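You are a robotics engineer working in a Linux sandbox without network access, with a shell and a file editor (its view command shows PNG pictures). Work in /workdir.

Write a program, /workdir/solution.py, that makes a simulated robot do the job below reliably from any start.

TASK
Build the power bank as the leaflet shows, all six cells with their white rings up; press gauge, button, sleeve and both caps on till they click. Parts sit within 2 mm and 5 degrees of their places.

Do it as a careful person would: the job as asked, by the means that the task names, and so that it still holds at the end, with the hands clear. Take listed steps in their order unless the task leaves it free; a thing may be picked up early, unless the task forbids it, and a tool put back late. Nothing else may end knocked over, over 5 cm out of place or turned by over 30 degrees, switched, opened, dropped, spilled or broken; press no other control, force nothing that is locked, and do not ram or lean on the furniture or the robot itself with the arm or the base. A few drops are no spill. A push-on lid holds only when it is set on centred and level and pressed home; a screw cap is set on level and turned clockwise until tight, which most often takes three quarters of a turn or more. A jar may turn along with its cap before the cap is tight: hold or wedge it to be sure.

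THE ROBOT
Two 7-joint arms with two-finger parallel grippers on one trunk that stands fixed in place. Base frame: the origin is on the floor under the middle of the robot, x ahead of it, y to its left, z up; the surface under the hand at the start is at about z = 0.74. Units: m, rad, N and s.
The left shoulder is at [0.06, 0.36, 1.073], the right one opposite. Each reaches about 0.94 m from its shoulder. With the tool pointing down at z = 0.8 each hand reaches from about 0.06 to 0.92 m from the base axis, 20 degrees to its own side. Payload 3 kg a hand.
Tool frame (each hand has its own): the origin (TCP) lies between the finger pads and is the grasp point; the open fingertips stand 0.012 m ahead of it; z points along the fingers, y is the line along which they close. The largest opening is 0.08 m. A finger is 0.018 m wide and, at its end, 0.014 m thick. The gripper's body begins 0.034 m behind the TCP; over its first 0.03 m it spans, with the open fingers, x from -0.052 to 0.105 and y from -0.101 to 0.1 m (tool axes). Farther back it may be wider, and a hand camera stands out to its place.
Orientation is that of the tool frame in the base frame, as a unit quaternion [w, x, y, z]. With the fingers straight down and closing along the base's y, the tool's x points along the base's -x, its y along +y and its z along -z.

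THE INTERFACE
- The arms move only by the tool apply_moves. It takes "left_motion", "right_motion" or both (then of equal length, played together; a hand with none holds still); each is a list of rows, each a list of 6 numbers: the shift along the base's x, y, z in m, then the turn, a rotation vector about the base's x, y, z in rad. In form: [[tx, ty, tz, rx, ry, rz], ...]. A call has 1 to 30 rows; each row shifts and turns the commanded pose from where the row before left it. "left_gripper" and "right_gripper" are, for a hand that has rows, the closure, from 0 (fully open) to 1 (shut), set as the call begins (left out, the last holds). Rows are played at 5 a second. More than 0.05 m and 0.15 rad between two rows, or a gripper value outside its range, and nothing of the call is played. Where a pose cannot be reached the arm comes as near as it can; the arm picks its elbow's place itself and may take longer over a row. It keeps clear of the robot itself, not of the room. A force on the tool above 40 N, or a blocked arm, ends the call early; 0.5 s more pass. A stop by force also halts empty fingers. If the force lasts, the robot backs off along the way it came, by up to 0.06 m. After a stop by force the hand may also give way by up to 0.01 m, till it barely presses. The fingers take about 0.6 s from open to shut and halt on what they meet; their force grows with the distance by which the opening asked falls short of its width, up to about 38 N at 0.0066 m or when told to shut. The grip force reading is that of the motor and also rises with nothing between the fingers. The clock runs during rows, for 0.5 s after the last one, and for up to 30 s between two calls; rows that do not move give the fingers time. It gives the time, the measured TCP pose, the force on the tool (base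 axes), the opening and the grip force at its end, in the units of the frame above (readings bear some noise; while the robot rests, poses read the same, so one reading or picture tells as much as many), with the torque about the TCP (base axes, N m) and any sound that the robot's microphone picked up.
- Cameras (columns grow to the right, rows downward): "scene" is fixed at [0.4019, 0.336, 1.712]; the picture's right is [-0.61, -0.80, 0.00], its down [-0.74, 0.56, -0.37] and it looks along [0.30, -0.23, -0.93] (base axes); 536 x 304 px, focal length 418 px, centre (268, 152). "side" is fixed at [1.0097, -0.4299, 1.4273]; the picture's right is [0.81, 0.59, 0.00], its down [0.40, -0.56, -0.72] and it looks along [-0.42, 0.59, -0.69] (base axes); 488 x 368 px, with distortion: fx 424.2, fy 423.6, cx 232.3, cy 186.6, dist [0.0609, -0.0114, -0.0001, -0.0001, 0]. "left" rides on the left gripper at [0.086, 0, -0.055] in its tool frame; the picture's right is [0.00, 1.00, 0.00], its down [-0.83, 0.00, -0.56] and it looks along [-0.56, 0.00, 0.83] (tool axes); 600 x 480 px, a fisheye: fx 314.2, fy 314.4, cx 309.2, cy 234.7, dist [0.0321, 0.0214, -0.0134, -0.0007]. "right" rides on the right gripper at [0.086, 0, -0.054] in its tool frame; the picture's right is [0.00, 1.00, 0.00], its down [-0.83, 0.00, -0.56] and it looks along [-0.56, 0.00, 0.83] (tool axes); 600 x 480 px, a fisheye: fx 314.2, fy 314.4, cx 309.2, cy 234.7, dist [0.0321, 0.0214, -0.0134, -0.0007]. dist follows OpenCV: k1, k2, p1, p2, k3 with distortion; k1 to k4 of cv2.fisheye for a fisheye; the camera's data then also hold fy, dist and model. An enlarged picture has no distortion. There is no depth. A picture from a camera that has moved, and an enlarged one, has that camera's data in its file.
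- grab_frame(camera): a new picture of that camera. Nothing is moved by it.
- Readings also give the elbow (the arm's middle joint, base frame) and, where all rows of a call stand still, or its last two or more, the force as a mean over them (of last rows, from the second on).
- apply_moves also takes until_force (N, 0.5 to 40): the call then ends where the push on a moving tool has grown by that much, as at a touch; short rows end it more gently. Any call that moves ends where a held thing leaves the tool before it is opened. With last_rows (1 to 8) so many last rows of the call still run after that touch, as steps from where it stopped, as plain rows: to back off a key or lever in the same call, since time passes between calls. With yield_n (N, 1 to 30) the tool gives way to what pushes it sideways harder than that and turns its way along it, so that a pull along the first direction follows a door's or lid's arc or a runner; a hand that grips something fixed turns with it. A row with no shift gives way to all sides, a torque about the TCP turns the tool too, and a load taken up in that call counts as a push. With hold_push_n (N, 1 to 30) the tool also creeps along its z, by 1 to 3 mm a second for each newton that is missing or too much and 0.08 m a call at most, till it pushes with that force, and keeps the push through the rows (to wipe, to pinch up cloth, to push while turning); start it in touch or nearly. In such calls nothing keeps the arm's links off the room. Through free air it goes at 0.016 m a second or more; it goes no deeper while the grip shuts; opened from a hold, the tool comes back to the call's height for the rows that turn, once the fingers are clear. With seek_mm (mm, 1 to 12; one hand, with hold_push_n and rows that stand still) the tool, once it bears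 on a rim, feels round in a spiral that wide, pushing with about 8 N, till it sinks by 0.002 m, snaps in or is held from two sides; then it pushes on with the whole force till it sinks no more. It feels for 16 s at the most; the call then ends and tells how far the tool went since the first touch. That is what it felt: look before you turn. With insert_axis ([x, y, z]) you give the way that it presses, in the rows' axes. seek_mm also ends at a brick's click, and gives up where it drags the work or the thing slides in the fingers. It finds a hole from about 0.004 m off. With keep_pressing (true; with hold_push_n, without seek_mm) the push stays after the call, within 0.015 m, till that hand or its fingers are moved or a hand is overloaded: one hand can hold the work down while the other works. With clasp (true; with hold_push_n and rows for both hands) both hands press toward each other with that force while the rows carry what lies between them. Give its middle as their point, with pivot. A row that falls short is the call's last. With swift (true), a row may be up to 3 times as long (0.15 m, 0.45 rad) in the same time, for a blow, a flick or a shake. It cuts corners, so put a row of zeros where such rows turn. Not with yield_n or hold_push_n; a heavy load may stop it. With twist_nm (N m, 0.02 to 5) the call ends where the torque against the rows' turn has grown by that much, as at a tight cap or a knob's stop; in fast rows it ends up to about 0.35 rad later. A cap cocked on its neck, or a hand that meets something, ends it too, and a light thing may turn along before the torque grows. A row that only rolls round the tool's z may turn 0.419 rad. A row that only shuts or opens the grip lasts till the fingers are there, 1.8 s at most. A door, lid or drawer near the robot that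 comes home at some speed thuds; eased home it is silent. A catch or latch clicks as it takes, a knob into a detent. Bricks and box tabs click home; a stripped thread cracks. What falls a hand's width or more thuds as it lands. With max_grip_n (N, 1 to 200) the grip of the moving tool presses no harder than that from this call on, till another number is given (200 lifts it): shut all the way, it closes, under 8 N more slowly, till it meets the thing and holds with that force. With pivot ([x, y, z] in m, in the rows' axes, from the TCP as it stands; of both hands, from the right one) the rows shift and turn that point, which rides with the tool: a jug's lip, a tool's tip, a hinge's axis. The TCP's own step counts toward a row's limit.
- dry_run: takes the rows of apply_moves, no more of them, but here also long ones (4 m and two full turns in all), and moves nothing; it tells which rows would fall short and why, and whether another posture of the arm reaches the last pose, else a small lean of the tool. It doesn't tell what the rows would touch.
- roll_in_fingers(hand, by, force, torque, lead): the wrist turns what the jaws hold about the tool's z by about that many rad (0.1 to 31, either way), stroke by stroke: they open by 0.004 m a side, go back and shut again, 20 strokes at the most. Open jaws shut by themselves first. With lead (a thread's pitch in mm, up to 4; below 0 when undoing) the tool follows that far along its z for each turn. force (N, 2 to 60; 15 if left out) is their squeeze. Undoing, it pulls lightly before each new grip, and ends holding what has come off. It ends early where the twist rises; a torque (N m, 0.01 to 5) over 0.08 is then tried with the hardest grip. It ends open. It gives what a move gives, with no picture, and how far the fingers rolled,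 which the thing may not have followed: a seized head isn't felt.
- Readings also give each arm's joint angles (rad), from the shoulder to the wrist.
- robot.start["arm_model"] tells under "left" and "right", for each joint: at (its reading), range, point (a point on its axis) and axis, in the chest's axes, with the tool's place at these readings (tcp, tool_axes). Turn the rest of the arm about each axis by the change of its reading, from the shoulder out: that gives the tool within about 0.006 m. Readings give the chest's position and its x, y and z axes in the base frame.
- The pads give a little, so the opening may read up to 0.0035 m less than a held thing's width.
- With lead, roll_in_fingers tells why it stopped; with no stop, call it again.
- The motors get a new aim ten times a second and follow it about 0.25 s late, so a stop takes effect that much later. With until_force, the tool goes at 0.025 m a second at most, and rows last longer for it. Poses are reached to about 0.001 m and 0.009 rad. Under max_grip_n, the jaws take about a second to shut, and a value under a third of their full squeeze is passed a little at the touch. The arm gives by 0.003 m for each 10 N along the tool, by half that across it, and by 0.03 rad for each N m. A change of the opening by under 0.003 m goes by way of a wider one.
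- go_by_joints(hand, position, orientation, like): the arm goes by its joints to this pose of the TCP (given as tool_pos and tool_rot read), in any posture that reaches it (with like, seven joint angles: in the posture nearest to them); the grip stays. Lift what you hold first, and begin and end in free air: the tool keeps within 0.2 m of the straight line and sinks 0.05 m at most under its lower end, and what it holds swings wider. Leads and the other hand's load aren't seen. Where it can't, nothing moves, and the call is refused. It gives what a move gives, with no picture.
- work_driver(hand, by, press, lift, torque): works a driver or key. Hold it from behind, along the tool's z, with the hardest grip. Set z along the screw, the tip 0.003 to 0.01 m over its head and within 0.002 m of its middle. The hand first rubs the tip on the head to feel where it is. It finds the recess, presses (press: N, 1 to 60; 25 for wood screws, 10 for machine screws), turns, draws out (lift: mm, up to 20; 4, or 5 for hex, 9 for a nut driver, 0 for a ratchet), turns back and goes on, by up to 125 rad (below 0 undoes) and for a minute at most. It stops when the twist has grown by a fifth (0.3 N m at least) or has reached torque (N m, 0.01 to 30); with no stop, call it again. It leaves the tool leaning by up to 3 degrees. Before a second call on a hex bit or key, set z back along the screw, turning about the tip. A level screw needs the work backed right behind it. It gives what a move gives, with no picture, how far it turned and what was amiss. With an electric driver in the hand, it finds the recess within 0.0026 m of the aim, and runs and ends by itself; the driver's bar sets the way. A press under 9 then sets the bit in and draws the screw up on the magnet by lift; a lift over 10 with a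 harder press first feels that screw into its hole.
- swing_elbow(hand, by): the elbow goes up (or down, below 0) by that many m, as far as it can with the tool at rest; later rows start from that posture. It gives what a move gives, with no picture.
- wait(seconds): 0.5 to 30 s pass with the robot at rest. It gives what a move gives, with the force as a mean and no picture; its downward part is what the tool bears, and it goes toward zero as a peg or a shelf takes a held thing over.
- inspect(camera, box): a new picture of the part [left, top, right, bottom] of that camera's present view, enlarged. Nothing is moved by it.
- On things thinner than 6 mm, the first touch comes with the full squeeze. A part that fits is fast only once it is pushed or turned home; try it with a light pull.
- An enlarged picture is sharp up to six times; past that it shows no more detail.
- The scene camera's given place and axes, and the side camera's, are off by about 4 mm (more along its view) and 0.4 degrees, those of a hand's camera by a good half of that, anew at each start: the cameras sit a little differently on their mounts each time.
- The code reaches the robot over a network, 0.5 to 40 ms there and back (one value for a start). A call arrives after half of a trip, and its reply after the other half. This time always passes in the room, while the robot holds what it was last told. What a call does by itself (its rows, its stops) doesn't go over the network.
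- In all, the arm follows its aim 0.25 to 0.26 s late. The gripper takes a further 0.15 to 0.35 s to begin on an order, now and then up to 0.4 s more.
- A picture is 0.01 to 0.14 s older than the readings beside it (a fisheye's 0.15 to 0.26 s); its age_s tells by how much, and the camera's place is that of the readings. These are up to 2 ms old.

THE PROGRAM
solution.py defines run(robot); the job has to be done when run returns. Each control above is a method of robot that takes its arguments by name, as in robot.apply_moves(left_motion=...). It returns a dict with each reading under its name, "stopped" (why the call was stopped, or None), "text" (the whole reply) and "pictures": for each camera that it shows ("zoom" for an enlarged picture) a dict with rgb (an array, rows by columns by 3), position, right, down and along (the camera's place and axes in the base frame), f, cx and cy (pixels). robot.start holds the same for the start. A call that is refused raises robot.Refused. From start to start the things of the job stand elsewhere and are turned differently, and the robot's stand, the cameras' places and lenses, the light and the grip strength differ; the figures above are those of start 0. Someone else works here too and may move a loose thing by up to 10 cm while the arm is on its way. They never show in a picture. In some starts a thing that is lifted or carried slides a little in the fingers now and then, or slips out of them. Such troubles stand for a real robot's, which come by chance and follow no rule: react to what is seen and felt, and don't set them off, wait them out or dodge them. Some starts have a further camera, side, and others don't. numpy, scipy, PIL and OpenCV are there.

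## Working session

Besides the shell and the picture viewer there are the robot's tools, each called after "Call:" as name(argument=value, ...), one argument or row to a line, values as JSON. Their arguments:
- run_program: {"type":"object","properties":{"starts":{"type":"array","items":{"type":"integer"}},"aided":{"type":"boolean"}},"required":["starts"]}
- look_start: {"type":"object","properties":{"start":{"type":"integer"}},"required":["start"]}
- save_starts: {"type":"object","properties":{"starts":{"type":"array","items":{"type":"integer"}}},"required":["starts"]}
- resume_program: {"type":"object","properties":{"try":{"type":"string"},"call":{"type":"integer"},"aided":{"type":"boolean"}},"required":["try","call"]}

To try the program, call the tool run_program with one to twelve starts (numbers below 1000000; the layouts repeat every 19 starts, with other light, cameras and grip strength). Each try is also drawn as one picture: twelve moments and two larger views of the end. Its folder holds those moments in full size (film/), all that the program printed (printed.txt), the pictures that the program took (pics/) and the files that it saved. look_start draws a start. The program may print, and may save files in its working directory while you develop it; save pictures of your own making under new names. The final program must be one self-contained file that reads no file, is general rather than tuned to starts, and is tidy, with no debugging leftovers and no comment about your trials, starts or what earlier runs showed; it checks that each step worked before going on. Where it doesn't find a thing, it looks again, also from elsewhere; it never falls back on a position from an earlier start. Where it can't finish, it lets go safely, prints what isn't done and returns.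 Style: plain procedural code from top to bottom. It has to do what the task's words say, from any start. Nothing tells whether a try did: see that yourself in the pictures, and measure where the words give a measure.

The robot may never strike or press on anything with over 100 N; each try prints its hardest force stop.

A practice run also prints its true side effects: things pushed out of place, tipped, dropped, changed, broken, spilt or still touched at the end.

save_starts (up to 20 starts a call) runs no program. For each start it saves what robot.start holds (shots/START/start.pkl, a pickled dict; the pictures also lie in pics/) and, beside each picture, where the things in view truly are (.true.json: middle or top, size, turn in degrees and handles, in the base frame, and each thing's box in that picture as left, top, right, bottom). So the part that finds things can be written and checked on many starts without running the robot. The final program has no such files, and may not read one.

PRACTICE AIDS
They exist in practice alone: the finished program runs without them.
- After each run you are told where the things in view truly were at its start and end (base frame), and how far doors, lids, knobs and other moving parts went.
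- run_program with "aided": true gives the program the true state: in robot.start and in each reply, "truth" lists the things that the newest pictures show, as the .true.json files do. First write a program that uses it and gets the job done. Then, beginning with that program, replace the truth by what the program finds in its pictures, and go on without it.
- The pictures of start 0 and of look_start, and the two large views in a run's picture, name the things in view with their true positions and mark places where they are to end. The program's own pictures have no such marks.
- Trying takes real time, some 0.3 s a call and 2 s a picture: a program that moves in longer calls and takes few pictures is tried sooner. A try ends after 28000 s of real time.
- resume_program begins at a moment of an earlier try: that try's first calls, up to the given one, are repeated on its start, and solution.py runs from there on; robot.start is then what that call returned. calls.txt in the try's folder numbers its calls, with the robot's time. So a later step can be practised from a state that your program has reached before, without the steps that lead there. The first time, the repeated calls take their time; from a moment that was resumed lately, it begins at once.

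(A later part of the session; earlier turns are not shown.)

```bash
cd /workdir && wc -l src/*.py dev/*.py && cat build.sh && cat src/p1_geometry.py src/p2_shapes.py
```

```text
    97 src/p1_geometry.py
   203 src/p2_shapes.py
   198 src/p3_arms.py
   251 src/p4_fit.py
   397 src/p5_find.py
   243 src/p6_plan.py
   293 src/p7_act.py
   132 src/p8_run.py
    35 dev/c1.py
    19 dev/d2.py
    11 dev/d3.py
    10 dev/d4.py
    20 dev/d5.py
    43 dev/dims.py
    17 dev/e1.py
    23 dev/e10.py
    14 dev/e11.py
    26 dev/e12.py
    26 dev/e13.py
    41 dev/e14.py
    39 dev/e2.py
    23 dev/e3.py
    12 dev/e4.py
    26 dev/e5.py
    18 dev/e6.py
    17 dev/e7.py
    15 dev/e8.py
     8 dev/e9.py
    25 dev/f1.py
     6 dev/f2.py
    21 dev/f3.py
    16 dev/f4.py
    27 dev/f5.py
    13 dev/f6.py
    27 dev/g1.py
    21 dev/hooks.py
     7 dev/lay.py
    28 dev/lib.py
    18 dev/m1.py
    32 dev/m2.py
    78 dev/meas.py
    14 dev/mont.py
    13 dev/o1.py
     1 dev/opt.py
     9 dev/pf.py
    25 dev/s1.py
    18 dev/t1.py
     7 dev/t2.py
    23 dev/t3.py
     6 dev/t4.py
    19 dev/t5.py
    39 dev/t6.py
     7 dev/t7.py
   135 dev/trace.py
     6 dev/v1.py
    12 dev/v2.py
   110 dev/x1.py
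    57 dev/xlib.py
  3077 total
#!/bin/sh
cd /workdir; cat src/p*.py "$@" > solution.py; python3 -m py_compile solution.py
"""Builds the power bank of the leaflet with the two arms and their hand cameras.

Lengths are in metres, except in the tables of shapes, which are in millimetres.
Poses are 4 x 4 matrices in the base frame. A part's own frame has its origin in the
middle of its underside, x across it, y along it and z up.
"""
import cv2
import numpy as np
from scipy.spatial.transform import Rotation

MM = 0.001
TABLE_Z = 0.74
HANDS = ("left", "right")
UP = np.array([0.0, 0.0, 1.0])
DOWN = np.diag([-1.0, 1.0, -1.0])
RANDOM = np.random.default_rng(1)

STATE = {}


class Trouble(Exception):
    """A step didn't work; the caller may look again and repeat it."""


# ---------------------------------------------------------------- poses

def turn(vector):
    return Rotation.from_rotvec(vector).as_matrix()


def yawed(angle):
    c, s = np.cos(angle), np.sin(angle)
    return np.array([[c, -s, 0.0], [s, c, 0.0], [0.0, 0.0, 1.0]])


def rotvec(matrix):
    return Rotation.from_matrix(matrix).as_rotvec()


def pose(position=(0, 0, 0), rotation=np.eye(3)):
    result = np.eye(4)
    result[:3, :3] = rotation
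    result[:3, 3] = position
    return result


def inverse(frame):
    return pose(-frame[:3, 3] @ frame[:3, :3], frame[:3, :3].T)


def into(frame, points):
    """Points of the base frame, given in that frame."""
    return (points - frame[:3, 3]) @ frame[:3, :3]


def out_of(frame, points):
    """Points of that frame, given in the base frame."""
    return points @ frame[:3, :3].T + frame[:3, 3]


def shifted(frame, offset):
    return pose(frame[:3, 3] + offset, frame[:3, :3])


def norm(vectors):
    return np.sqrt(np.einsum("...i,...i", vectors, vectors))


def unit(vectors):
    return vectors / np.maximum(norm(vectors), 1e-12)[..., None]


def wrapped(angle):
    return (angle + np.pi) % (2 * np.pi) - np.pi


def swing(start, end):
    """The shortest rotation, as a vector, that takes one direction into another."""
    axis = np.cross(start, end)
    if norm(axis) < 1e-9:
        axis = np.cross(start, [0.6, 0.8, 0.0]) * 1e-9
    return unit(axis) * np.arctan2(norm(axis), start @ end)


def tilt_of(frame):
    return np.arccos(np.clip(frame[2, 2], -1, 1))


def yaw_of(frame):
    level = turn(swing(frame[:3, 2], UP)) @ frame[:3, :3]
    return np.arctan2(level[1, 0], level[0, 0])


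def grid(*axes):
    return np.stack(np.meshgrid(*axes, indexing="ij"), -1).reshape(-1, len(axes))


# ---------------------------------------------------------------- the shapes of the parts

def slab(width, length, radius, bottom, top, colour, at=(0, 0)):
    """A prism with rounded corners. One without a colour is cut out of those before it."""
    return (*at, width, length, radius, bottom, top, colour)


def disc(diameter, bottom, top, colour, at=(0, 0)):
    return slab(diameter, diameter, diameter / 2, bottom, top, colour, at)


CELL_PLACES = grid([-10.5, 10.5], [-21.0, 0.0, 21.0])
PIN_PLACES = grid([0.0], [-10.5, 10.5])
POCKET_PLACES = grid([-92.0, -30.0], [-60.0, -2.0, 56.0])
SWITCH_PLACE, PORT_PLACE = (0, -23), (0, 23)

SLABS = {
    "foot": [slab(52.2, 73.2, 6, 0, 4, "black"), slab(48, 69, 4, 4, 10, "black"), slab(44.7, 65.7, 2.3, 3, 10, None)],
    "green": [slab(44, 65, 2.2, 0, 1.6, "green")] + [disc(10, 1.6, 1.9, "metal", at) for at in CELL_PLACES],
    "grey": [slab(44, 65, 2.2, 0, 11.6, "grey")] + [disc(18.9, 1.6, 11.6, None, at) for at in CELL_PLACES]
            + [disc(12, 0, 1.6, None, at) for at in CELL_PLACES],
    "cell": [disc(14, 0, 0.6, "metal"), disc(18.3, 0.6, 64.1, "purple"), disc(14, 64.1, 64.6, "white"),
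             disc(7.8, 64.6, 64.9, "metal")],
    "red": [slab(44, 65, 2.2, 0, 9.6, "red")] + [disc(18.8, 0, 8, None, at) for at in CELL_PLACES]
           + [disc(12, 8, 9.6, None, at) for at in CELL_PLACES] + [disc(2.9, 9.6, 15.2, "red", at) for at in PIN_PLACES],
    "yellow": [slab(43, 64, 2.2, 0, 1.1, "yellow")] + [slab(8, 54, 0, 1.1, 1.2, "metal", (x, 0)) for x in (-10.5, 10.5)]
              + [disc(3.8, 0, 1.1, None, at) for at in PIN_PLACES],
    "blue": [slab(43, 64, 2.2, 0, 1.6, "blue"), slab(29.2, 15.2, 0, 1.6, 3.6, "black"), slab(26.7, 12.7, 0, 1.6, 3.6, None),
             slab(15.4, 8, 0, 1.6, 12.7, "metal", PORT_PLACE), slab(12.8, 5.4, 0, 1.6, 12.7, None, PORT_PLACE),
             slab(6, 6, 0, 1.6, 4.6, "metal", SWITCH_PLACE), disc(3.4, 4.6, 6.2, "black", SWITCH_PLACE),
             slab(7, 7, 0, 1.6, 5.1, "black", (-14, -23))] + [disc(3.8, 0, 1.6, None, at) for at in PIN_PLACES],
    "gauge": [slab(26, 12, 0.5, 0, 10, "white"), slab(25, 11, 0, 9.8, 10, "black")]
             + [slab(3.6, 5, 0, 9.8, 10, "metal", (x, 0)) for x in (-8.1, -2.7, 2.7, 8.1)],
    "button": [disc(10.3, 0.2, 3.8, "orange"), disc(10, 3.8, 9.8, "orange"), disc(8.7, 9.8, 10.6, "orange")],
    "sleeve": [slab(52.3, 73.3, 6.2, 0, 80, "teal"), slab(48.75, 69.85, 3.8, 0, 80, None)],
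    "top cap": [slab(48, 69, 4, 0, 4, "black"), slab(52.2, 73.2, 6, 4, 7, "black"), disc(11.4, 0, 7, None, SWITCH_PLACE),
                slab(27.4, 13.4, 1, 0, 7, None), slab(16.7, 9.3, 1, 0, 7, None, PORT_PLACE)],
    "dust cap": [slab(12, 4.8, 0.5, 0, 6.5, "white"), slab(19, 12, 2.7, 6.5, 9, "white"),
                 slab(12, 4, 1.3, 9, 17.2, "white")],
    "cell tray": [slab(260, 230, 6, 0, 5, "white"), slab(31.5, 52, 1, 5, 14, "pink", (75, -75))]
                 + [slab(25, 25, 4, 5, 18, "white", at) for at in POCKET_PLACES]
                 + [slab(19.2, 19.2, 1, 5, 18, None, at) for at in POCKET_PLACES],
    "board tray": [slab(260, 230, 6, 0, 5, "white"), slab(31.5, 52, 1, 5, 14, "pink", (-75, 75)),
                   slab(31.5, 52, 1, 5, 14, "pink", (-75, -2)), slab(19, 11.6, 1, 5, 15, "pink", (71, -88)),
                   slab(13, 5.7, 0, 5, 15, None, (71, -88))],
    "leaflet": [slab(420, 300, 0, 0, 4, "white")],
}
COLOURS = ["air", "black", "grey", "white", "metal", "table", "green", "purple", "red", "yellow", "blue", "orange",
           "teal", "pink"]
SHAPES = {}
FINGER_EDGES = [[(8.85, 9.37, -5.82), (8.73, 9.34, 8.08)], [(8.85, 1, -5.82), (8.85, 8, -5.82)],
                [(-8.54, 1, -5.97), (-8.54, 8, -5.97)], [(8.85, 7.95, -6.21), (-8.75, 7.81, -6.37)],
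                [(8.31, 1, 9.67), (8.31, 9, 9.67)]]


def outline(piece, spacing):
    """Points round a slab, with the outward normal at each."""
    x, y, width, length, radius = piece[:5]
    corners = np.array([(1, 1), (-1, 1), (-1, -1), (1, -1)]) * [width / 2 - radius, length / 2 - radius]
    points, normals = [], []
    for quarter in range(4):
        count = int(round(radius * np.pi / 2 / spacing + (0.5 if radius > 1 else 0)))
        angles = (quarter + (np.arange(count) + 0.5) / max(count, 1)) * np.pi / 2
        side = corners[(quarter + 1) % 4] - corners[quarter]
        steps = int(round(norm(side) / spacing))
        angles = np.r_[angles, np.full(steps, (quarter + 1) * np.pi / 2)]
        along = np.r_[np.zeros(count), (np.arange(steps) + 0.5) / max(steps, 1)]
        normals.append(np.c_[np.cos(angles), np.sin(angles)])
        points.append(corners[quarter] + radius * normals[-1] + along[:, None] * side)
    return np.vstack(points) + [x, y], np.vstack(normals)


def stuff(shape, points):
    """The number of the colour of what lies at these points of a shape's own frame; 0 for air."""
    layers = shape["layers"]
    column, row = [np.clip((points[..., axis] + shape["half"][axis]) / shape["pitch"] + 1, 0, layers.shape[axis + 1] - 1).astype(int)
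                   for axis in (0, 1)]
    return layers.take((np.searchsorted(shape["levels"], points[..., 2]) * layers.shape[1] + column) * layers.shape[2] + row)


def build_layers(pieces):
    sizes = np.array([piece[:7] for piece in pieces], float)
    half = (np.abs(sizes[:, :2]) + sizes[:, 2:4] / 2).max(0)
    levels, pitch = np.unique(sizes[:, 5:7]), max(0.1, half.max() / 400)
    xs, ys = [(np.arange(int(2 * side / pitch) + 4) - 0.5) * pitch - side for side in half]
    layers = np.zeros((len(levels) + 1, len(xs), len(ys)), np.uint8)
    for x, y, width, length, radius, bottom, top, colour in pieces:
        beyond_x = np.maximum(np.abs(xs - x) - width / 2 + radius, 0)[:, None]
        beyond_y = np.maximum(np.abs(ys - y) - length / 2 + radius, 0)[None]
        within = np.hypot(beyond_x, beyond_y) <= radius
        for layer in layers[np.searchsorted(levels, bottom) + 1:np.searchsorted(levels, top) + 1]:
            layer[within] = COLOURS.index(colour or "air")
    return {"layers": layers, "levels": levels * MM, "pitch": pitch * MM, "half": half * MM, "height": levels[-1] * MM}


def build_rims(shape, pieces, spacing):
    """Points on the level edges: their places, their directions, and the way into the air from each.

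    A direction is the longer the better its kind of edge can be seen.
    """
    rims = []
    for piece in pieces:
        points, normals = outline(piece, spacing)
        for z in piece[5:7]:
            place = np.c_[points, np.full(len(points), z)] * MM
            ways = np.array([np.c_[normals * out, np.full(len(points), up)] for out in (-1, 1) for up in (-1, 1)])
            around = stuff(shape, place + ways * [2 * shape["pitch"], 2 * shape["pitch"], 0.05 * MM])
            level = (around[0] == around[2]) & (around[1] == around[3])
            upright = (around[0] == around[1]) & (around[2] == around[3])
            airy = around == 0
            keep = airy.any(0) & ~level & ~upright
            plain = (airy.sum(0) == 1) & ((around == around.max(0)) | airy).all(0)
            trust = np.where(plain, 0.15, np.where(airy[1] & airy[3], 1.0, 0.4))[:, None]
            rims.append(np.stack([place, trust * np.c_[-normals[:, 1], normals[:, 0], np.zeros(len(points))],
                                  unit((ways * airy[..., None]).sum(0))], 1)[keep])
    return np.vstack(rims)


def build_skin(shape, pieces, spacing):
    """Points spread over the faces: their places, their normals and their colours."""
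    xs, ys = [np.linspace(-side, side, 2 * max(2, int(2 * side / spacing)) + 1)[1::2] for side in shape["half"] / MM]
    places = [grid(xs, ys, shape["levels"] / MM)]
    normals = [np.tile(UP, (len(places[0]), 1))]
    for piece in pieces:
        points, ways = outline(piece, spacing)
        for z in np.linspace(*piece[5:7], 2 * round((piece[6] - piece[5]) / spacing + 0.2) + 1)[1::2]:
            places.append(np.c_[points, np.full(len(points), z)])
            normals.append(np.c_[ways, np.zeros(len(points))])
    places, normals = np.vstack(places) * MM, np.vstack(normals)
    step = normals * [2 * shape["pitch"], 2 * shape["pitch"], 0.05 * MM]
    behind, ahead = stuff(shape, places - step), stuff(shape, places + step)
    keep = (behind == 0) != (ahead == 0)
    return places[keep], (normals * np.where(ahead == 0, 1, -1)[:, None])[keep], np.maximum(behind, ahead)[keep]


def build_posts(pieces, spacing):
    """The rounded upright corners, which show as edges where the line of sight grazes them."""
    posts = []
    for x, y, width, length, radius, bottom, top, colour in pieces:
        heights = np.linspace(bottom, top, 2 * int((top - bottom) / spacing) + 1)[1::2]
        quarters = [(0, 0)] if width == length == 2 * radius else [(1, 1), (-1, 1), (-1, -1), (1, -1)]
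        if colour and top - bottom > 2.5:
            posts += [[(x + a * (width / 2 - radius)) * MM, (y + b * (length / 2 - radius)) * MM, z * MM,
                       radius * MM, a, b, side] for a, b in quarters for z in heights for side in (-1, 1)]
    return np.array(posts).reshape(-1, 7)


def build_shape(pieces):
    shape = build_layers(pieces)
    spacing = max(shape["half"].max() * 2, shape["height"]) / MM / 40
    shape["rims"] = build_rims(shape, pieces, spacing)
    shape["posts"] = build_posts(pieces, spacing)
    shape["skin"], shape["normals"], shape["colours"] = build_skin(shape, pieces, 2 * spacing)
    shape["outline"] = build_rims(shape, pieces, 2.5)[:, 0]
    shape["cloud"] = np.vstack([shape["outline"], build_skin(shape, pieces, np.clip(spacing, 3.5, 7))[0]])
    shape["corners"] = grid([-1, 1], [-1, 1], [0, 1]) * [*shape["half"], shape["height"]]
    shape["middle"] = shape["corners"].mean(0)
    shape["radius"] = norm(shape["corners"][0] - shape["middle"])
    return shape


def new_thing(name, frame):
    if name not in SHAPES:
        SHAPES[name] = build_shape(SLABS[name])
    return {"name": name, "pose": frame, "shape": SHAPES[name]}


def without(things, *left_out):
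    return [thing for thing in things if not any(thing is each for each in left_out)]


def middle(thing):
    return out_of(thing["pose"], thing["shape"]["middle"])


def corners(thing):
    return out_of(thing["pose"], thing["shape"]["corners"])


def cloud(thing):
    return out_of(thing["pose"], thing["shape"]["cloud"])


def gripper_boxes(gap):
    """The gripper as boxes in the tool frame, each as its low and its high corner; y counts both ways."""
    side = gap / 2 / MM
    return MM * np.array([[(-9, side, -8), (9, side + 14, 12)], [(-10.5, side, -20), (10.5, side + 20, -8)],
                          [(-10.5, side, -36), (10.5, side + 26, -20)], [(-24, -1, -42), (24, 102, -34)],
                          [(-33, -1, -110), (33, 103, -42)], [(-54, -1, -90), (-24, 18, -44)],
                          [(24, -1, -110), (112, 18, -46)], [(-48, -1, -260), (48, 48, -90)]])


def box_distance(boxes, points):
    """How far points of the tool frame lie outside the nearest of these boxes; below zero within one."""
    x, y, z = points[..., 0], np.abs(points[..., 1]), points[..., 2]
    nearest = np.full(x.shape, np.inf)
    for low, high in boxes:
        beyond = np.maximum(np.maximum(np.maximum(low[0] - x, x - high[0]), np.maximum(low[1] - y, y - high[1])),
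                            np.maximum(low[2] - z, z - high[2]))
        nearest = np.minimum(nearest, beyond)
    return nearest
```

```bash
cd /workdir && cat src/p3_arms.py src/p6_plan.py
```

```text
# ---------------------------------------------------------------- the arms

SHOULDER = {"left": np.array([0.06, 0.36, 1.073]), "right": np.array([0.06, -0.36, 1.073])}
SIDE = {"left": 1.0, "right": -1.0}
HOME = {hand: pose([0.40, SIDE[hand] * 0.45, 1.02], DOWN) for hand in HANDS}
UPPER_ARM, FOREARM = 0.3266, 0.3928
STILL = [0.0] * 6


def other(hand):
    return "right" if hand == "left" else "left"


def reading(hand, name):
    return np.array(STATE["reply"][f"{hand}_{name}"])


def tool(hand):
    w, x, y, z = reading(hand, "tool_rot")
    return pose(reading(hand, "tool_pos"), Rotation.from_quat([x, y, z, w]).as_matrix())


def arm_shape(hand, frames):
    """For tool poses: the wrist's place, the forearm's direction, and whether they are in reach."""
    along, ahead = frames[..., :3, 2], -frames[..., :3, 0]
    flange = frames[..., :3, 3] - 0.207 * along
    wrist = flange
    for _ in range(5):
        span = wrist - SHOULDER[hand]
        distance, out = norm(span), unit(span)
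        above = unit(UP - out * out[..., 2:])
        cosine = (FOREARM ** 2 + distance ** 2 - UPPER_ARM ** 2) / (2 * FOREARM * distance)
        dip = (np.arccos(np.clip(cosine, -1, 1)) + 0.2116)[..., None]
        forearm = out * np.cos(dip) - above * np.sin(dip)
        bend = np.sum(forearm * along, -1)
        across = unit(forearm - along * bend[..., None])
        wrist = flange - 0.088 * across
    roll = -SIDE[hand] * np.arctan2(np.sum(np.cross(across, ahead) * along, -1), np.sum(across * ahead, -1))
    roll = wrapped(roll + 0.785)
    distance = norm(wrist - SHOULDER[hand])
    fine = (distance < 0.714) & (distance > 0.3) & (np.abs(roll) < 2.62) & (bend < 0.97) & (bend > -0.8)
    return wrist, forearm, fine


def tool_angles(hand, frame):
    """The tool's lean from straight down, and its yaw counted the way the last joint has to turn."""
    lean = swing(-UP, frame[:3, 2])
    level = turn(-lean) @ frame[:3, :3] @ DOWN
    out = frame[:3, 3] - SHOULDER[hand]
    middle = np.arctan2(out[1], out[0]) - SIDE[hand] * 0.785
    return lean, middle + wrapped(np.arctan2(level[1, 0], level[0, 0]) - middle)


def between(hand, start, goal, stride=0.04, twist=0.14):
    """Tool poses that lead from one pose to another, the last one included."""
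    (lean0, yaw0), (lean1, yaw1) = tool_angles(hand, start), tool_angles(hand, goal)
    shift = goal[:3, 3] - start[:3, 3]
    count = int(np.ceil(max(norm(shift) / stride, (abs(yaw1 - yaw0) + norm(lean1 - lean0)) / twist, 1)))
    return [pose(start[:3, 3] + part * shift,
                 turn(lean0 + part * (lean1 - lean0)) @ yawed(yaw0 + part * (yaw1 - yaw0)) @ DOWN)
            for part in np.arange(1, count + 1) / count]


def rows_through(start, frames):
    rows = []
    for frame in frames:
        rows.append(np.r_[frame[:3, 3] - start[:3, 3], rotvec(frame[:3, :3] @ start[:3, :3].T)])
        start = frame
    return rows


def send(hand, rows, opening=None, **options):
    """Plays rows, and keeps track of the pose that the arm was last told to take and of what it holds."""
    if opening is not None:
        options[f"{hand}_gripper"] = float(np.clip(1 - opening / 0.08, 0, 1))
    options[f"{hand}_motion"] = [[float(value) for value in row] for row in rows]
    reply = STATE["reply"] = STATE["robot"].apply_moves(**options)
    STATE["snaps"] += sum("heard" in line and "snap" in line for line in reply["text"].splitlines())
    now, aims = tool(hand), [STATE["aim"][hand]]
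    for row in np.repeat(np.array(rows) / 10, 10, 0):
        aims.append(pose(aims[-1][:3, 3] + row[:3], turn(row[3:]) @ aims[-1][:3, :3]))
    aim = min(aims[::-1], key=lambda each: norm(each[:3, 3] - now[:3, 3])) if reply["stopped"] else aims[-1]
    shift, twist = now[:3, 3] - aim[:3, 3], rotvec(now[:3, :3] @ aim[:3, :3].T)
    weight = 1.0 if norm(shift) > 2.5 * MM or norm(twist) > 0.03 else 0.25
    if not reply["stopped"] and norm(reading(hand, "contact_force")) > 6:
        weight = 0.0
    STATE["aim"][hand] = pose(aim[:3, 3] + weight * shift, turn(weight * twist) @ aim[:3, :3])
    held = STATE["held"]
    if held and held["hand"] == hand:
        held["thing"]["pose"] = now @ held["grip"]
        if reading(hand, "finger_gap") < max(held["width"] - 6 * MM, held["width"] / 4):
            STATE.update(held=None, unsure=True)
            raise Trouble(f"the {held['thing']['name']} is not between the fingers")
    return reply["stopped"]


def play(hand, rows, opening=None, **options):
    """Plays any number of rows, up to a stop, and tells what stopped them."""
    for first in range(0, len(rows), 30):
        stopped = send(hand, rows[first:first + 30], opening if first == 0 else None, **options)
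        if stopped:
            return stopped
    return None


def is_at(hand, goal, distance=3 * MM, angle=0.03):
    miss = inverse(goal) @ tool(hand)
    return norm(miss[:3, 3]) < distance and norm(rotvec(miss[:3, :3])) < angle


def move(hand, legs, stride=0.04, opening=None, **options):
    """Goes through the legs, each a list of poses, with a pause after each, and checks that the tool got to the end."""
    for _ in range(3):
        rows, frames = [], [STATE["aim"][hand]]
        for leg in legs:
            frames = frames[-1:]
            for goal in leg:
                frames += between(hand, frames[-1], goal, stride)
            rows += rows_through(frames[0], frames[1:]) + [STILL]
        stopped = play(hand, rows + [STILL], opening, **options)
        if stopped:
            STATE["unsure"] = True
            raise Trouble(f"the {hand} arm was stopped: {stopped}")
        if is_at(hand, frames[-1]):
            return
        if not is_at(hand, frames[-1], 0.03, 0.2):
            break
        legs, opening = [frames[-1:]], None
    raise Trouble(f"the {hand} arm fell short")


def settle(hand, goal, across, height):
    """Brings the tool within these distances of a pose close by, in small steps."""
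    for _ in range(14):
        now = tool(hand)
        shift, twist = goal[:3, 3] - now[:3, 3], rotvec(goal[:3, :3] @ now[:3, :3].T)
        if np.abs(shift[:2]).max() < across and abs(shift[2]) < height and abs(twist[2]) < across / 0.04:
            break
        send(hand, [0.6 * np.r_[shift, twist], STILL])


def lower(hand, depth, force, stride=0.8 * MM):
    """Goes down by that much at the most, till the push has grown by that force; tells whether it has."""
    count = int(np.ceil(max(depth, 0.1 * MM) / stride))
    return bool(play(hand, [[0, 0, -max(depth, 0) / count, 0, 0, 0]] * count + [STILL] * 2, until_force=force))


# ---------------------------------------------------------------- the cameras

def camera_frame(picture):
    axes = np.array([picture["right"], picture["down"], picture["along"]]).T
    return pose(picture["position"], Rotation.from_matrix(axes).as_matrix())


def lens_pixels(hand, frame, points):
    """Where points lie in the whole picture of a hand camera with the tool at that pose."""
    lens = STATE["lens"][hand]
    local = into(frame @ STATE["mount"][hand], points)
    radius = np.maximum(norm(local[:, :2]), 1e-9)
    angle = np.arctan2(radius, local[:, 2])
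    if lens.get("model") == "fisheye":
        spread = angle * (1 + sum(k * angle ** (2 * i + 2) for i, k in enumerate(lens["dist"])))
    else:
        spread = np.tan(np.minimum(angle, 1.4))
    return [lens["cx"], lens["cy"]] + lens["f"] * local[:, :2] * (spread / radius)[:, None]


def shoot(hand, points):
    """An enlarged picture of the region of these points."""
    pixels = lens_pixels(hand, tool(hand), points)
    size = STATE["lens"][hand]["rgb"].shape[1::-1]
    low, high = pixels.min(0), pixels.max(0)
    grow = np.maximum(100 - (high - low), 0) / 2
    low, high = np.maximum(low - grow, 0), np.minimum(high + grow, size)
    if (high - low).min() < 30:
        raise Trouble(f"the {hand} camera doesn't see the place")
    box = [int(value) for value in np.r_[low, high]]
    picture = STATE["robot"].inspect(camera=hand, box=box)["pictures"]["zoom"]
    return {"rgb": picture["rgb"], "f": picture["f"], "centre": np.array([picture["cx"], picture["cy"]]),
            "hand": hand, "gap": float(reading(hand, "finger_gap")),
            "tool": camera_frame(picture) @ inverse(STATE["given_mount"][hand])}


def look(hand, things, margin=6 * MM):
    return shoot(hand, np.vstack([corners(thing) + margin * unit(corners(thing) - middle(thing)) for thing in things]))


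def begin(robot):
    STATE.clear()
    STATE.update(robot=robot, reply=robot.start, aim={}, lens={}, mount={}, given_mount={}, white={}, snaps=0, surveys=0,
                 things=[], stack=[], held=None, hand="left", unsure=True, mistakes=[], failures=[])
    for hand in HANDS:
        picture = robot.start["pictures"].get(hand) or robot.grab_frame(camera=hand)["pictures"][hand]
        STATE["aim"][hand] = tool(hand)
        STATE["lens"][hand] = picture
        STATE["mount"][hand] = STATE["given_mount"][hand] = inverse(tool(hand)) @ camera_frame(picture)


# ---------------------------------------------------------------- planning how to take a thing and where to put it

def sides(width, length, height):
    return [(0, y, height, 90, width) for y in (0, -18, 18)] + [(0, 0, height, 0, length)]


# Where each part can be pinched: the point, the yaw of the fingers (0: closing along its y), and its width there.
PINCHES = {
    "foot": sides(48, 69, 7), "green": sides(44, 65, 1), "grey": sides(44, 65, 6), "red": sides(44, 65, 5),
    "yellow": sides(43, 64, 1), "top cap": sides(52.2, 73.2, 5), "sleeve": sides(52.3, 73.3, 72) + [(0, 0, 40, 90, 52.3)],
    "cell": [(0, 0, height, 0, 18.3) for height in (10, 32, 55)],
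    "blue": [(0, 23, 8, 90, 15.4), (0, 23, 8, 0, 8), (0, 0, 1, 90, 43)],
    "gauge": [(0, 0, 5, 90, 26), (0, 0, 5, 0, 12)],
    "button": [(0, 0, 5, 0, 10)],
    "dust cap": [(0, 0, 13, 90, 12), (0, 0, 13, 0, 4), (0, 0, 8, 90, 19), (0, 0, 8, 0, 12)],
}
HALF_TURN = pose(rotation=yawed(np.pi))
PAD_POINTS = grid(np.arange(-8.25, 9, 1.5), [0], np.arange(-3.75, 12, 1.5)) * MM
ROOMY, TIGHT = 6 * MM, 3 * MM


def is_round(thing):
    return KINDS[thing["name"]][1] == 0


def loose_things():
    return [thing for thing in without(STATE["things"], *STATE["stack"]) if thing["name"] not in SQUARELY]


def upright_grip(x, y, tips, yaw, width, cost=0.0):
    """A grip from above: the tool's pose in the part's frame, with the fingertips at that height."""
    return {"tool": pose(np.array([x, y, tips + 12]) * MM, yawed(np.radians(yaw)) @ DOWN), "width": width * MM, "cost": cost}


def leaning_grips(thing, upward):
    """Grips that keep the fingers off the table, both as the thing lies and with that direction of it up."""
    points, grips = thing["shape"]["cloud"], []
    ups = np.array([thing["pose"][2, :3], upward])
    floors = (points @ ups.T).min(0)
    points = some(points, 400)
    offsets = grid(np.arange(-6, 7, 2), [0], np.arange(-14, -3, 0.75)) * MM
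    for *centre, yaw, width in PINCHES[thing["name"]]:
        for lean in np.arange(32) * np.pi / 16:
            rotation = yawed(np.radians(yaw)) @ turn([0, lean, 0]) @ DOWN
            if (ups @ rotation[:, 2]).max() > -0.5:
                continue
            places = np.array(centre) * MM + offsets @ rotation.T
            tips = grid([-9, 9], [-width / 2 - 17, width / 2 + 17], [12]) * MM @ rotation.T
            clearance = ((places[:, None] + tips) @ ups.T - floors).min(1)
            pads = places[:, None] + (PAD_POINTS + [0, (width / 2 - 0.6) * MM, 0]) @ rotation.T
            area = 2.25 * np.sum(stuff(thing["shape"], pads) > 0, 1)
            room = box_distance(gripper_boxes((width + 2) * MM), (points - places[:, None]) @ rotation).min(1)
            merit = np.sqrt(np.minimum(area / 150, 1)) + np.minimum(clearance.min(1) / (6 * MM), 0.4) - np.abs(offsets[:, 0]) * 10
            fine = (area > 8) & (room > 0.4 * MM) & (clearance.min(1) > 0.45 * MM)
            for best in {np.argmax(merit - 9 * ~(fine & (clearance[:, 0] > rise))) for rise in (0, 5.6 * MM)}:
                if fine[best]:
                    cost = 1.4 - merit[best] + (width > 62) + norm(np.array(centre[:2])) / 60
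                    grips.append({"tool": pose(places[best], rotation), "width": width * MM, "cost": cost})
    return grips


def opening_for(width, margin):
    return min(0.08, width + 2 * margin)


def gripper_points(width, margin):
    """Points on the gripper, open for that width, and on the way that its fingers close; each with the room it needs."""
    boxes, points = gripper_boxes(opening_for(width, margin)), []
    boxes[:3, 0, 1] = width / 2
    for number, (low, high) in enumerate(boxes):
        box = grid(*[np.linspace(a, b, int((b - a) / (5 * MM if number < 2 else 14 * MM)) + 2) for a, b in zip(low, high)])
        box = box[((box == low) | (box == high)).any(1)]
        room = np.full((len(box), 1), 0.35 * MM if number == 0 else margin + 2 * MM)
        points += [np.c_[box, room], np.c_[box * [1, -1, 1], room]]
    return np.vstack(points)


def headroom(heights, frames, points):
    """For each tool pose, how far the points stay over the heights, beyond the room that they need."""
    placed = points[:, :3] @ frames[:, :3, :3].swapaxes(1, 2) + frames[:, None, :3, 3]
    return (placed[..., 2] - points[:, 3] - heights_at(heights, placed)).min(1)


def obstacles(things):
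    heights = ground(things)
    return {ROOMY: widened(heights, ROOMY), TIGHT: widened(heights, TIGHT / 2)}


def pose_costs(hand, frames, width, maps):
    """How awkward each tool pose is, infinite where it is out of reach or the gripper would hit something.

    Also gives the margin by which the fingers may open there.
    """
    wrist, _, fine = arm_shape(hand, frames)
    fine &= arm_shape(hand, frames + pose([0, 0, 0.07]) - np.eye(4))[2]
    margins = np.zeros(len(frames))
    sight = np.c_[np.linspace([25, 0, -3], [86, 0, -70], 8) * MM, np.zeros(8)]
    for margin, extra in ((TIGHT, sight[:0]), (ROOMY, sight)):
        if fine.any():
            fine[fine] = headroom(maps[margin], frames[fine], np.vstack([gripper_points(width, margin), extra])) > 0
        margins[fine] = margin
    outward = unit((frames[:, :3, 3] - SHOULDER[hand]) * [1, 1, 0])
    costs = 3 * (1 + frames[:, 2, 2]) + np.maximum(norm(wrist - SHOULDER[hand]) - 0.66, 0) * 15 + (margins < ROOMY) \
        + 0.1 * np.sum(frames[:, :3, 0] * outward, 1)
    for failed in STATE["failures"]:
        costs += 0.7 * ((norm(frames[:, :3, 3] - failed[:3, 3]) < 0.02) & (frames[:, :3, 0] @ failed[:3, 0] > 0.85))
    return np.where(margins > 0, costs, np.inf), margins


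def transfers(thing, grips, goals, goal_costs, at_pick, at_goal):
    """The ways to take the thing with one of the grips and bring it to one of the goals, the best first."""
    frame, spins = thing["pose"], 24 if is_round(thing) and abs(thing["pose"][2, 2]) > 0.95 else 1
    starts = frame @ np.array([pose(rotation=yawed(angle)) for angle in np.arange(spins) * 2 * np.pi / spins])
    plans = []
    for hand in HANDS:
        for grip in grips + [dict(grip, tool=grip["tool"] @ HALF_TURN) for grip in grips]:
            picks, margins = pose_costs(hand, starts @ grip["tool"], grip["width"], at_pick)
            spin = np.argmin(picks)
            if np.isfinite(picks[spin]):
                puts, put_margins = pose_costs(hand, goals @ grip["tool"], grip["width"], at_goal)
                puts += goal_costs + picks[spin] + grip["cost"] + 0.2 * (hand != STATE["hand"])
                plans += [{"thing": thing, "hand": hand, "grip": grip, "spin": inverse(frame) @ starts[spin],
                           "margin": margins[spin], "goal": goals[goal], "put_margin": put_margins[goal], "cost": puts[goal]}
                          for goal in np.argsort(puts)[:6] if np.isfinite(puts[goal])]
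    return sorted(plans, key=lambda plan: plan["cost"])


def member(name):
    return next(thing for thing in STATE["stack"] if thing["name"] == name)


def insertions(step, thing, things):
    """The ways to take a thing from where it lies straight to its seat."""
    if tilt_of(thing["pose"]) > 0.35 or "seats" not in step:
        return []
    goals = member(step["base"])["pose"] @ step["seats"]
    if thing["name"] == "top cap":
        goals = goals[goals[:, :3, 1] @ member("blue")["pose"][:3, 1] > 0]
    others = without(things, thing)
    plans = transfers(thing, step["grips"], goals, 0, obstacles(others), obstacles(without(others, *STATE["stack"])))
    return [dict(plan, seat=inverse(member(step["base"])["pose"]) @ plan["goal"]) for plan in plans]


def distances_from(mask):
    return cv2.distanceTransform((~mask).astype(np.uint8), cv2.DIST_L2, 5) * GROUND_PITCH


def free_places(thing, upward, things, keep_from):
    """Poses, with that direction of the thing up, on free and flat places that both arms reach well; and their costs."""
    heights, lying = ground(without(things, thing)), resting(thing["name"], turn(swing(upward, UP)), 0)
    outline = np.vstack([cloud(lying)[::3], corners(lying) + 5 * MM * unit(corners(lying) * [1, 1, 0])]) * [1, 1, 0]
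    trays = np.vstack([corners(each) for each in things if "tray" in each["name"]])
    area = cv2.fillConvexPoly(np.zeros(GROUND_SIZE, np.uint8), cv2.convexHull(ground_cells(trays)[:, ::-1].astype(np.int32)), 1)
    free = distances_from((widened(heights, GROUND_PITCH) > heights + MM) | (heights > TABLE_Z + 6 * MM) | (area == 0))
    places = (grid(*map(np.arange, GROUND_SIZE)).reshape(*GROUND_SIZE, 2) + 0.5) * GROUND_PITCH + GROUND_LOW
    reach = np.maximum(*[norm(places - SHOULDER[hand][:2]) for hand in HANDS])
    costs = 12 * np.maximum(reach - 0.72, 0) + 15 * np.maximum(norm(outline).max() + 0.025 - free, 0) \
        + 10 * np.maximum(0.125 - distances_from(heights > TABLE_Z + 0.035), 0)
    for point, distance in keep_from + [(place, 0.05) for name, place in STATE["mistakes"] if name == "place"]:
        costs += 40 * np.maximum(distance - norm(places - point[:2]), 0)
    costs[free < np.ptp(outline[:, :2], axis=0).min() / 2] = np.inf
    goals, goal_costs = [], []
    for _ in range(24):
        cell = np.unravel_index(costs.argmin(), GROUND_SIZE)
        for yaw in np.arange(12) * np.pi / 6 if np.isfinite(costs[cell]) and len(goals) < 60 else []:
            frame = pose([*places[cell], heights[cell]], yawed(yaw))
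            if np.ptp(heights_at(heights, out_of(frame, outline))) < MM:
                goals.append(frame @ lying["pose"])
                goal_costs.append(costs[cell])
        costs[norm(places - places[cell]) < 0.035] = np.inf
    return np.array(goals), np.array(goal_costs)


def stagings(thing, things, keep_from=()):
    """The ways to set a thing down on a free place: upright, or else on its side as a step toward that."""
    up, ups = thing["pose"][2, :3], [UP]
    if up[2] < 0.6 and thing["name"] not in ("green", "yellow", "blue"):
        axis = np.eye(3)[1 if thing["name"] in ("gauge", "dust cap") else 0]
        ups += [axis * np.sign(axis @ up + 1e-6), -axis * np.sign(axis @ up + 1e-6)]
    maps = obstacles(without(things, thing))
    for upward in ups:
        grips = leaning_grips(thing, upward)
        goals, costs = free_places(thing, upward, things, list(keep_from)) if grips else ([], [])
        plans = transfers(thing, grips, goals, costs, maps, maps) if len(goals) else []
        if plans:
            return plans
    return []


def covers(upper, lower):
    """Whether one thing lies on or over another."""
    if norm(middle(upper) - middle(lower)) > upper["shape"]["radius"] + lower["shape"]["radius"]:
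        return False
    points = cloud(upper)
    over = (stuff(lower["shape"], into(lower["pose"], points[:, None] - np.arange(1, 60)[:, None] * 0.8 * MM * UP)) > 0).any(1)
    return np.sum(over & (points[:, 2] > heights_at(ground([lower]), points) - MM)) > 12


def plan_among(step, targets, things):
    """The best next transfer of one of the targets, if these were all the things: to its seat, or else nearer to that."""
    targets = [thing for thing in targets if not any(covers(each, thing) for each in without(things, thing, *STATE["stack"])
                                                     if each["name"] not in SQUARELY)]
    plans = [plan for thing in targets for plan in insertions(step, thing, things)[:1]]
    if plans:
        return min(plans, key=lambda plan: plan["cost"] - 0.5 * ("views" in plan["thing"]))
    for thing in sorted(targets, key=lambda each: tilt_of(each["pose"])):
        plans, tried = stagings(thing, things), []
        for plan in plans:
            if "seats" not in step or tilt_of(plan["goal"]) > 0.35:
                return plan
            if len(tried) < 10 and not any(np.allclose(plan["goal"], goal) for goal in tried):
                tried.append(plan["goal"])
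                if insertions(step, dict(thing, pose=plan["goal"]), without(things, thing)):
                    return plan
    return None


def next_transfer(step):
    """The next transfer for a step: of its part, or else of a thing that is in the way."""
    things, loose = STATE["things"], loose_things()
    targets = [thing for thing in loose if thing["name"] == step["name"]]
    if not targets:
        STATE["unsure"] = True
        raise Trouble(f"the {step['name']} was not found")
    for thing in loose:
        if is_round(thing) and abs(thing["pose"][2, 2]) <= 0.95:
            thing["pose"] = thing["pose"] @ pose(rotation=yawed(np.arctan2(thing["pose"][2, 1], thing["pose"][2, 0])))
    plan = plan_among(step, targets, things)
    if plan:
        return plan
    keep_from = [(middle(thing), 0.14) for thing in targets + STATE["stack"][:1]]
    near = sorted(without(loose, *targets[:1]), key=lambda thing: min(norm(middle(thing) - place) for place, _ in keep_from)
                  - 1.5 * (cloud(thing)[:, 2].max() - TABLE_Z) - 0.2 * any(covers(thing, each) for each in targets))[:5]
    for count in range(1, len(near) + 1):
        if plan_among(step, targets, without(things, *near[:count])):
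            for thing in near[count - 1::-1]:
                plans = [] if any(covers(each, thing) for each in without(loose, thing)) else stagings(thing, things, keep_from)
                if plans:
                    return plans[0]
    STATE["unsure"] = True
    raise Trouble(f"there is no way to take the {step['name']}")
```

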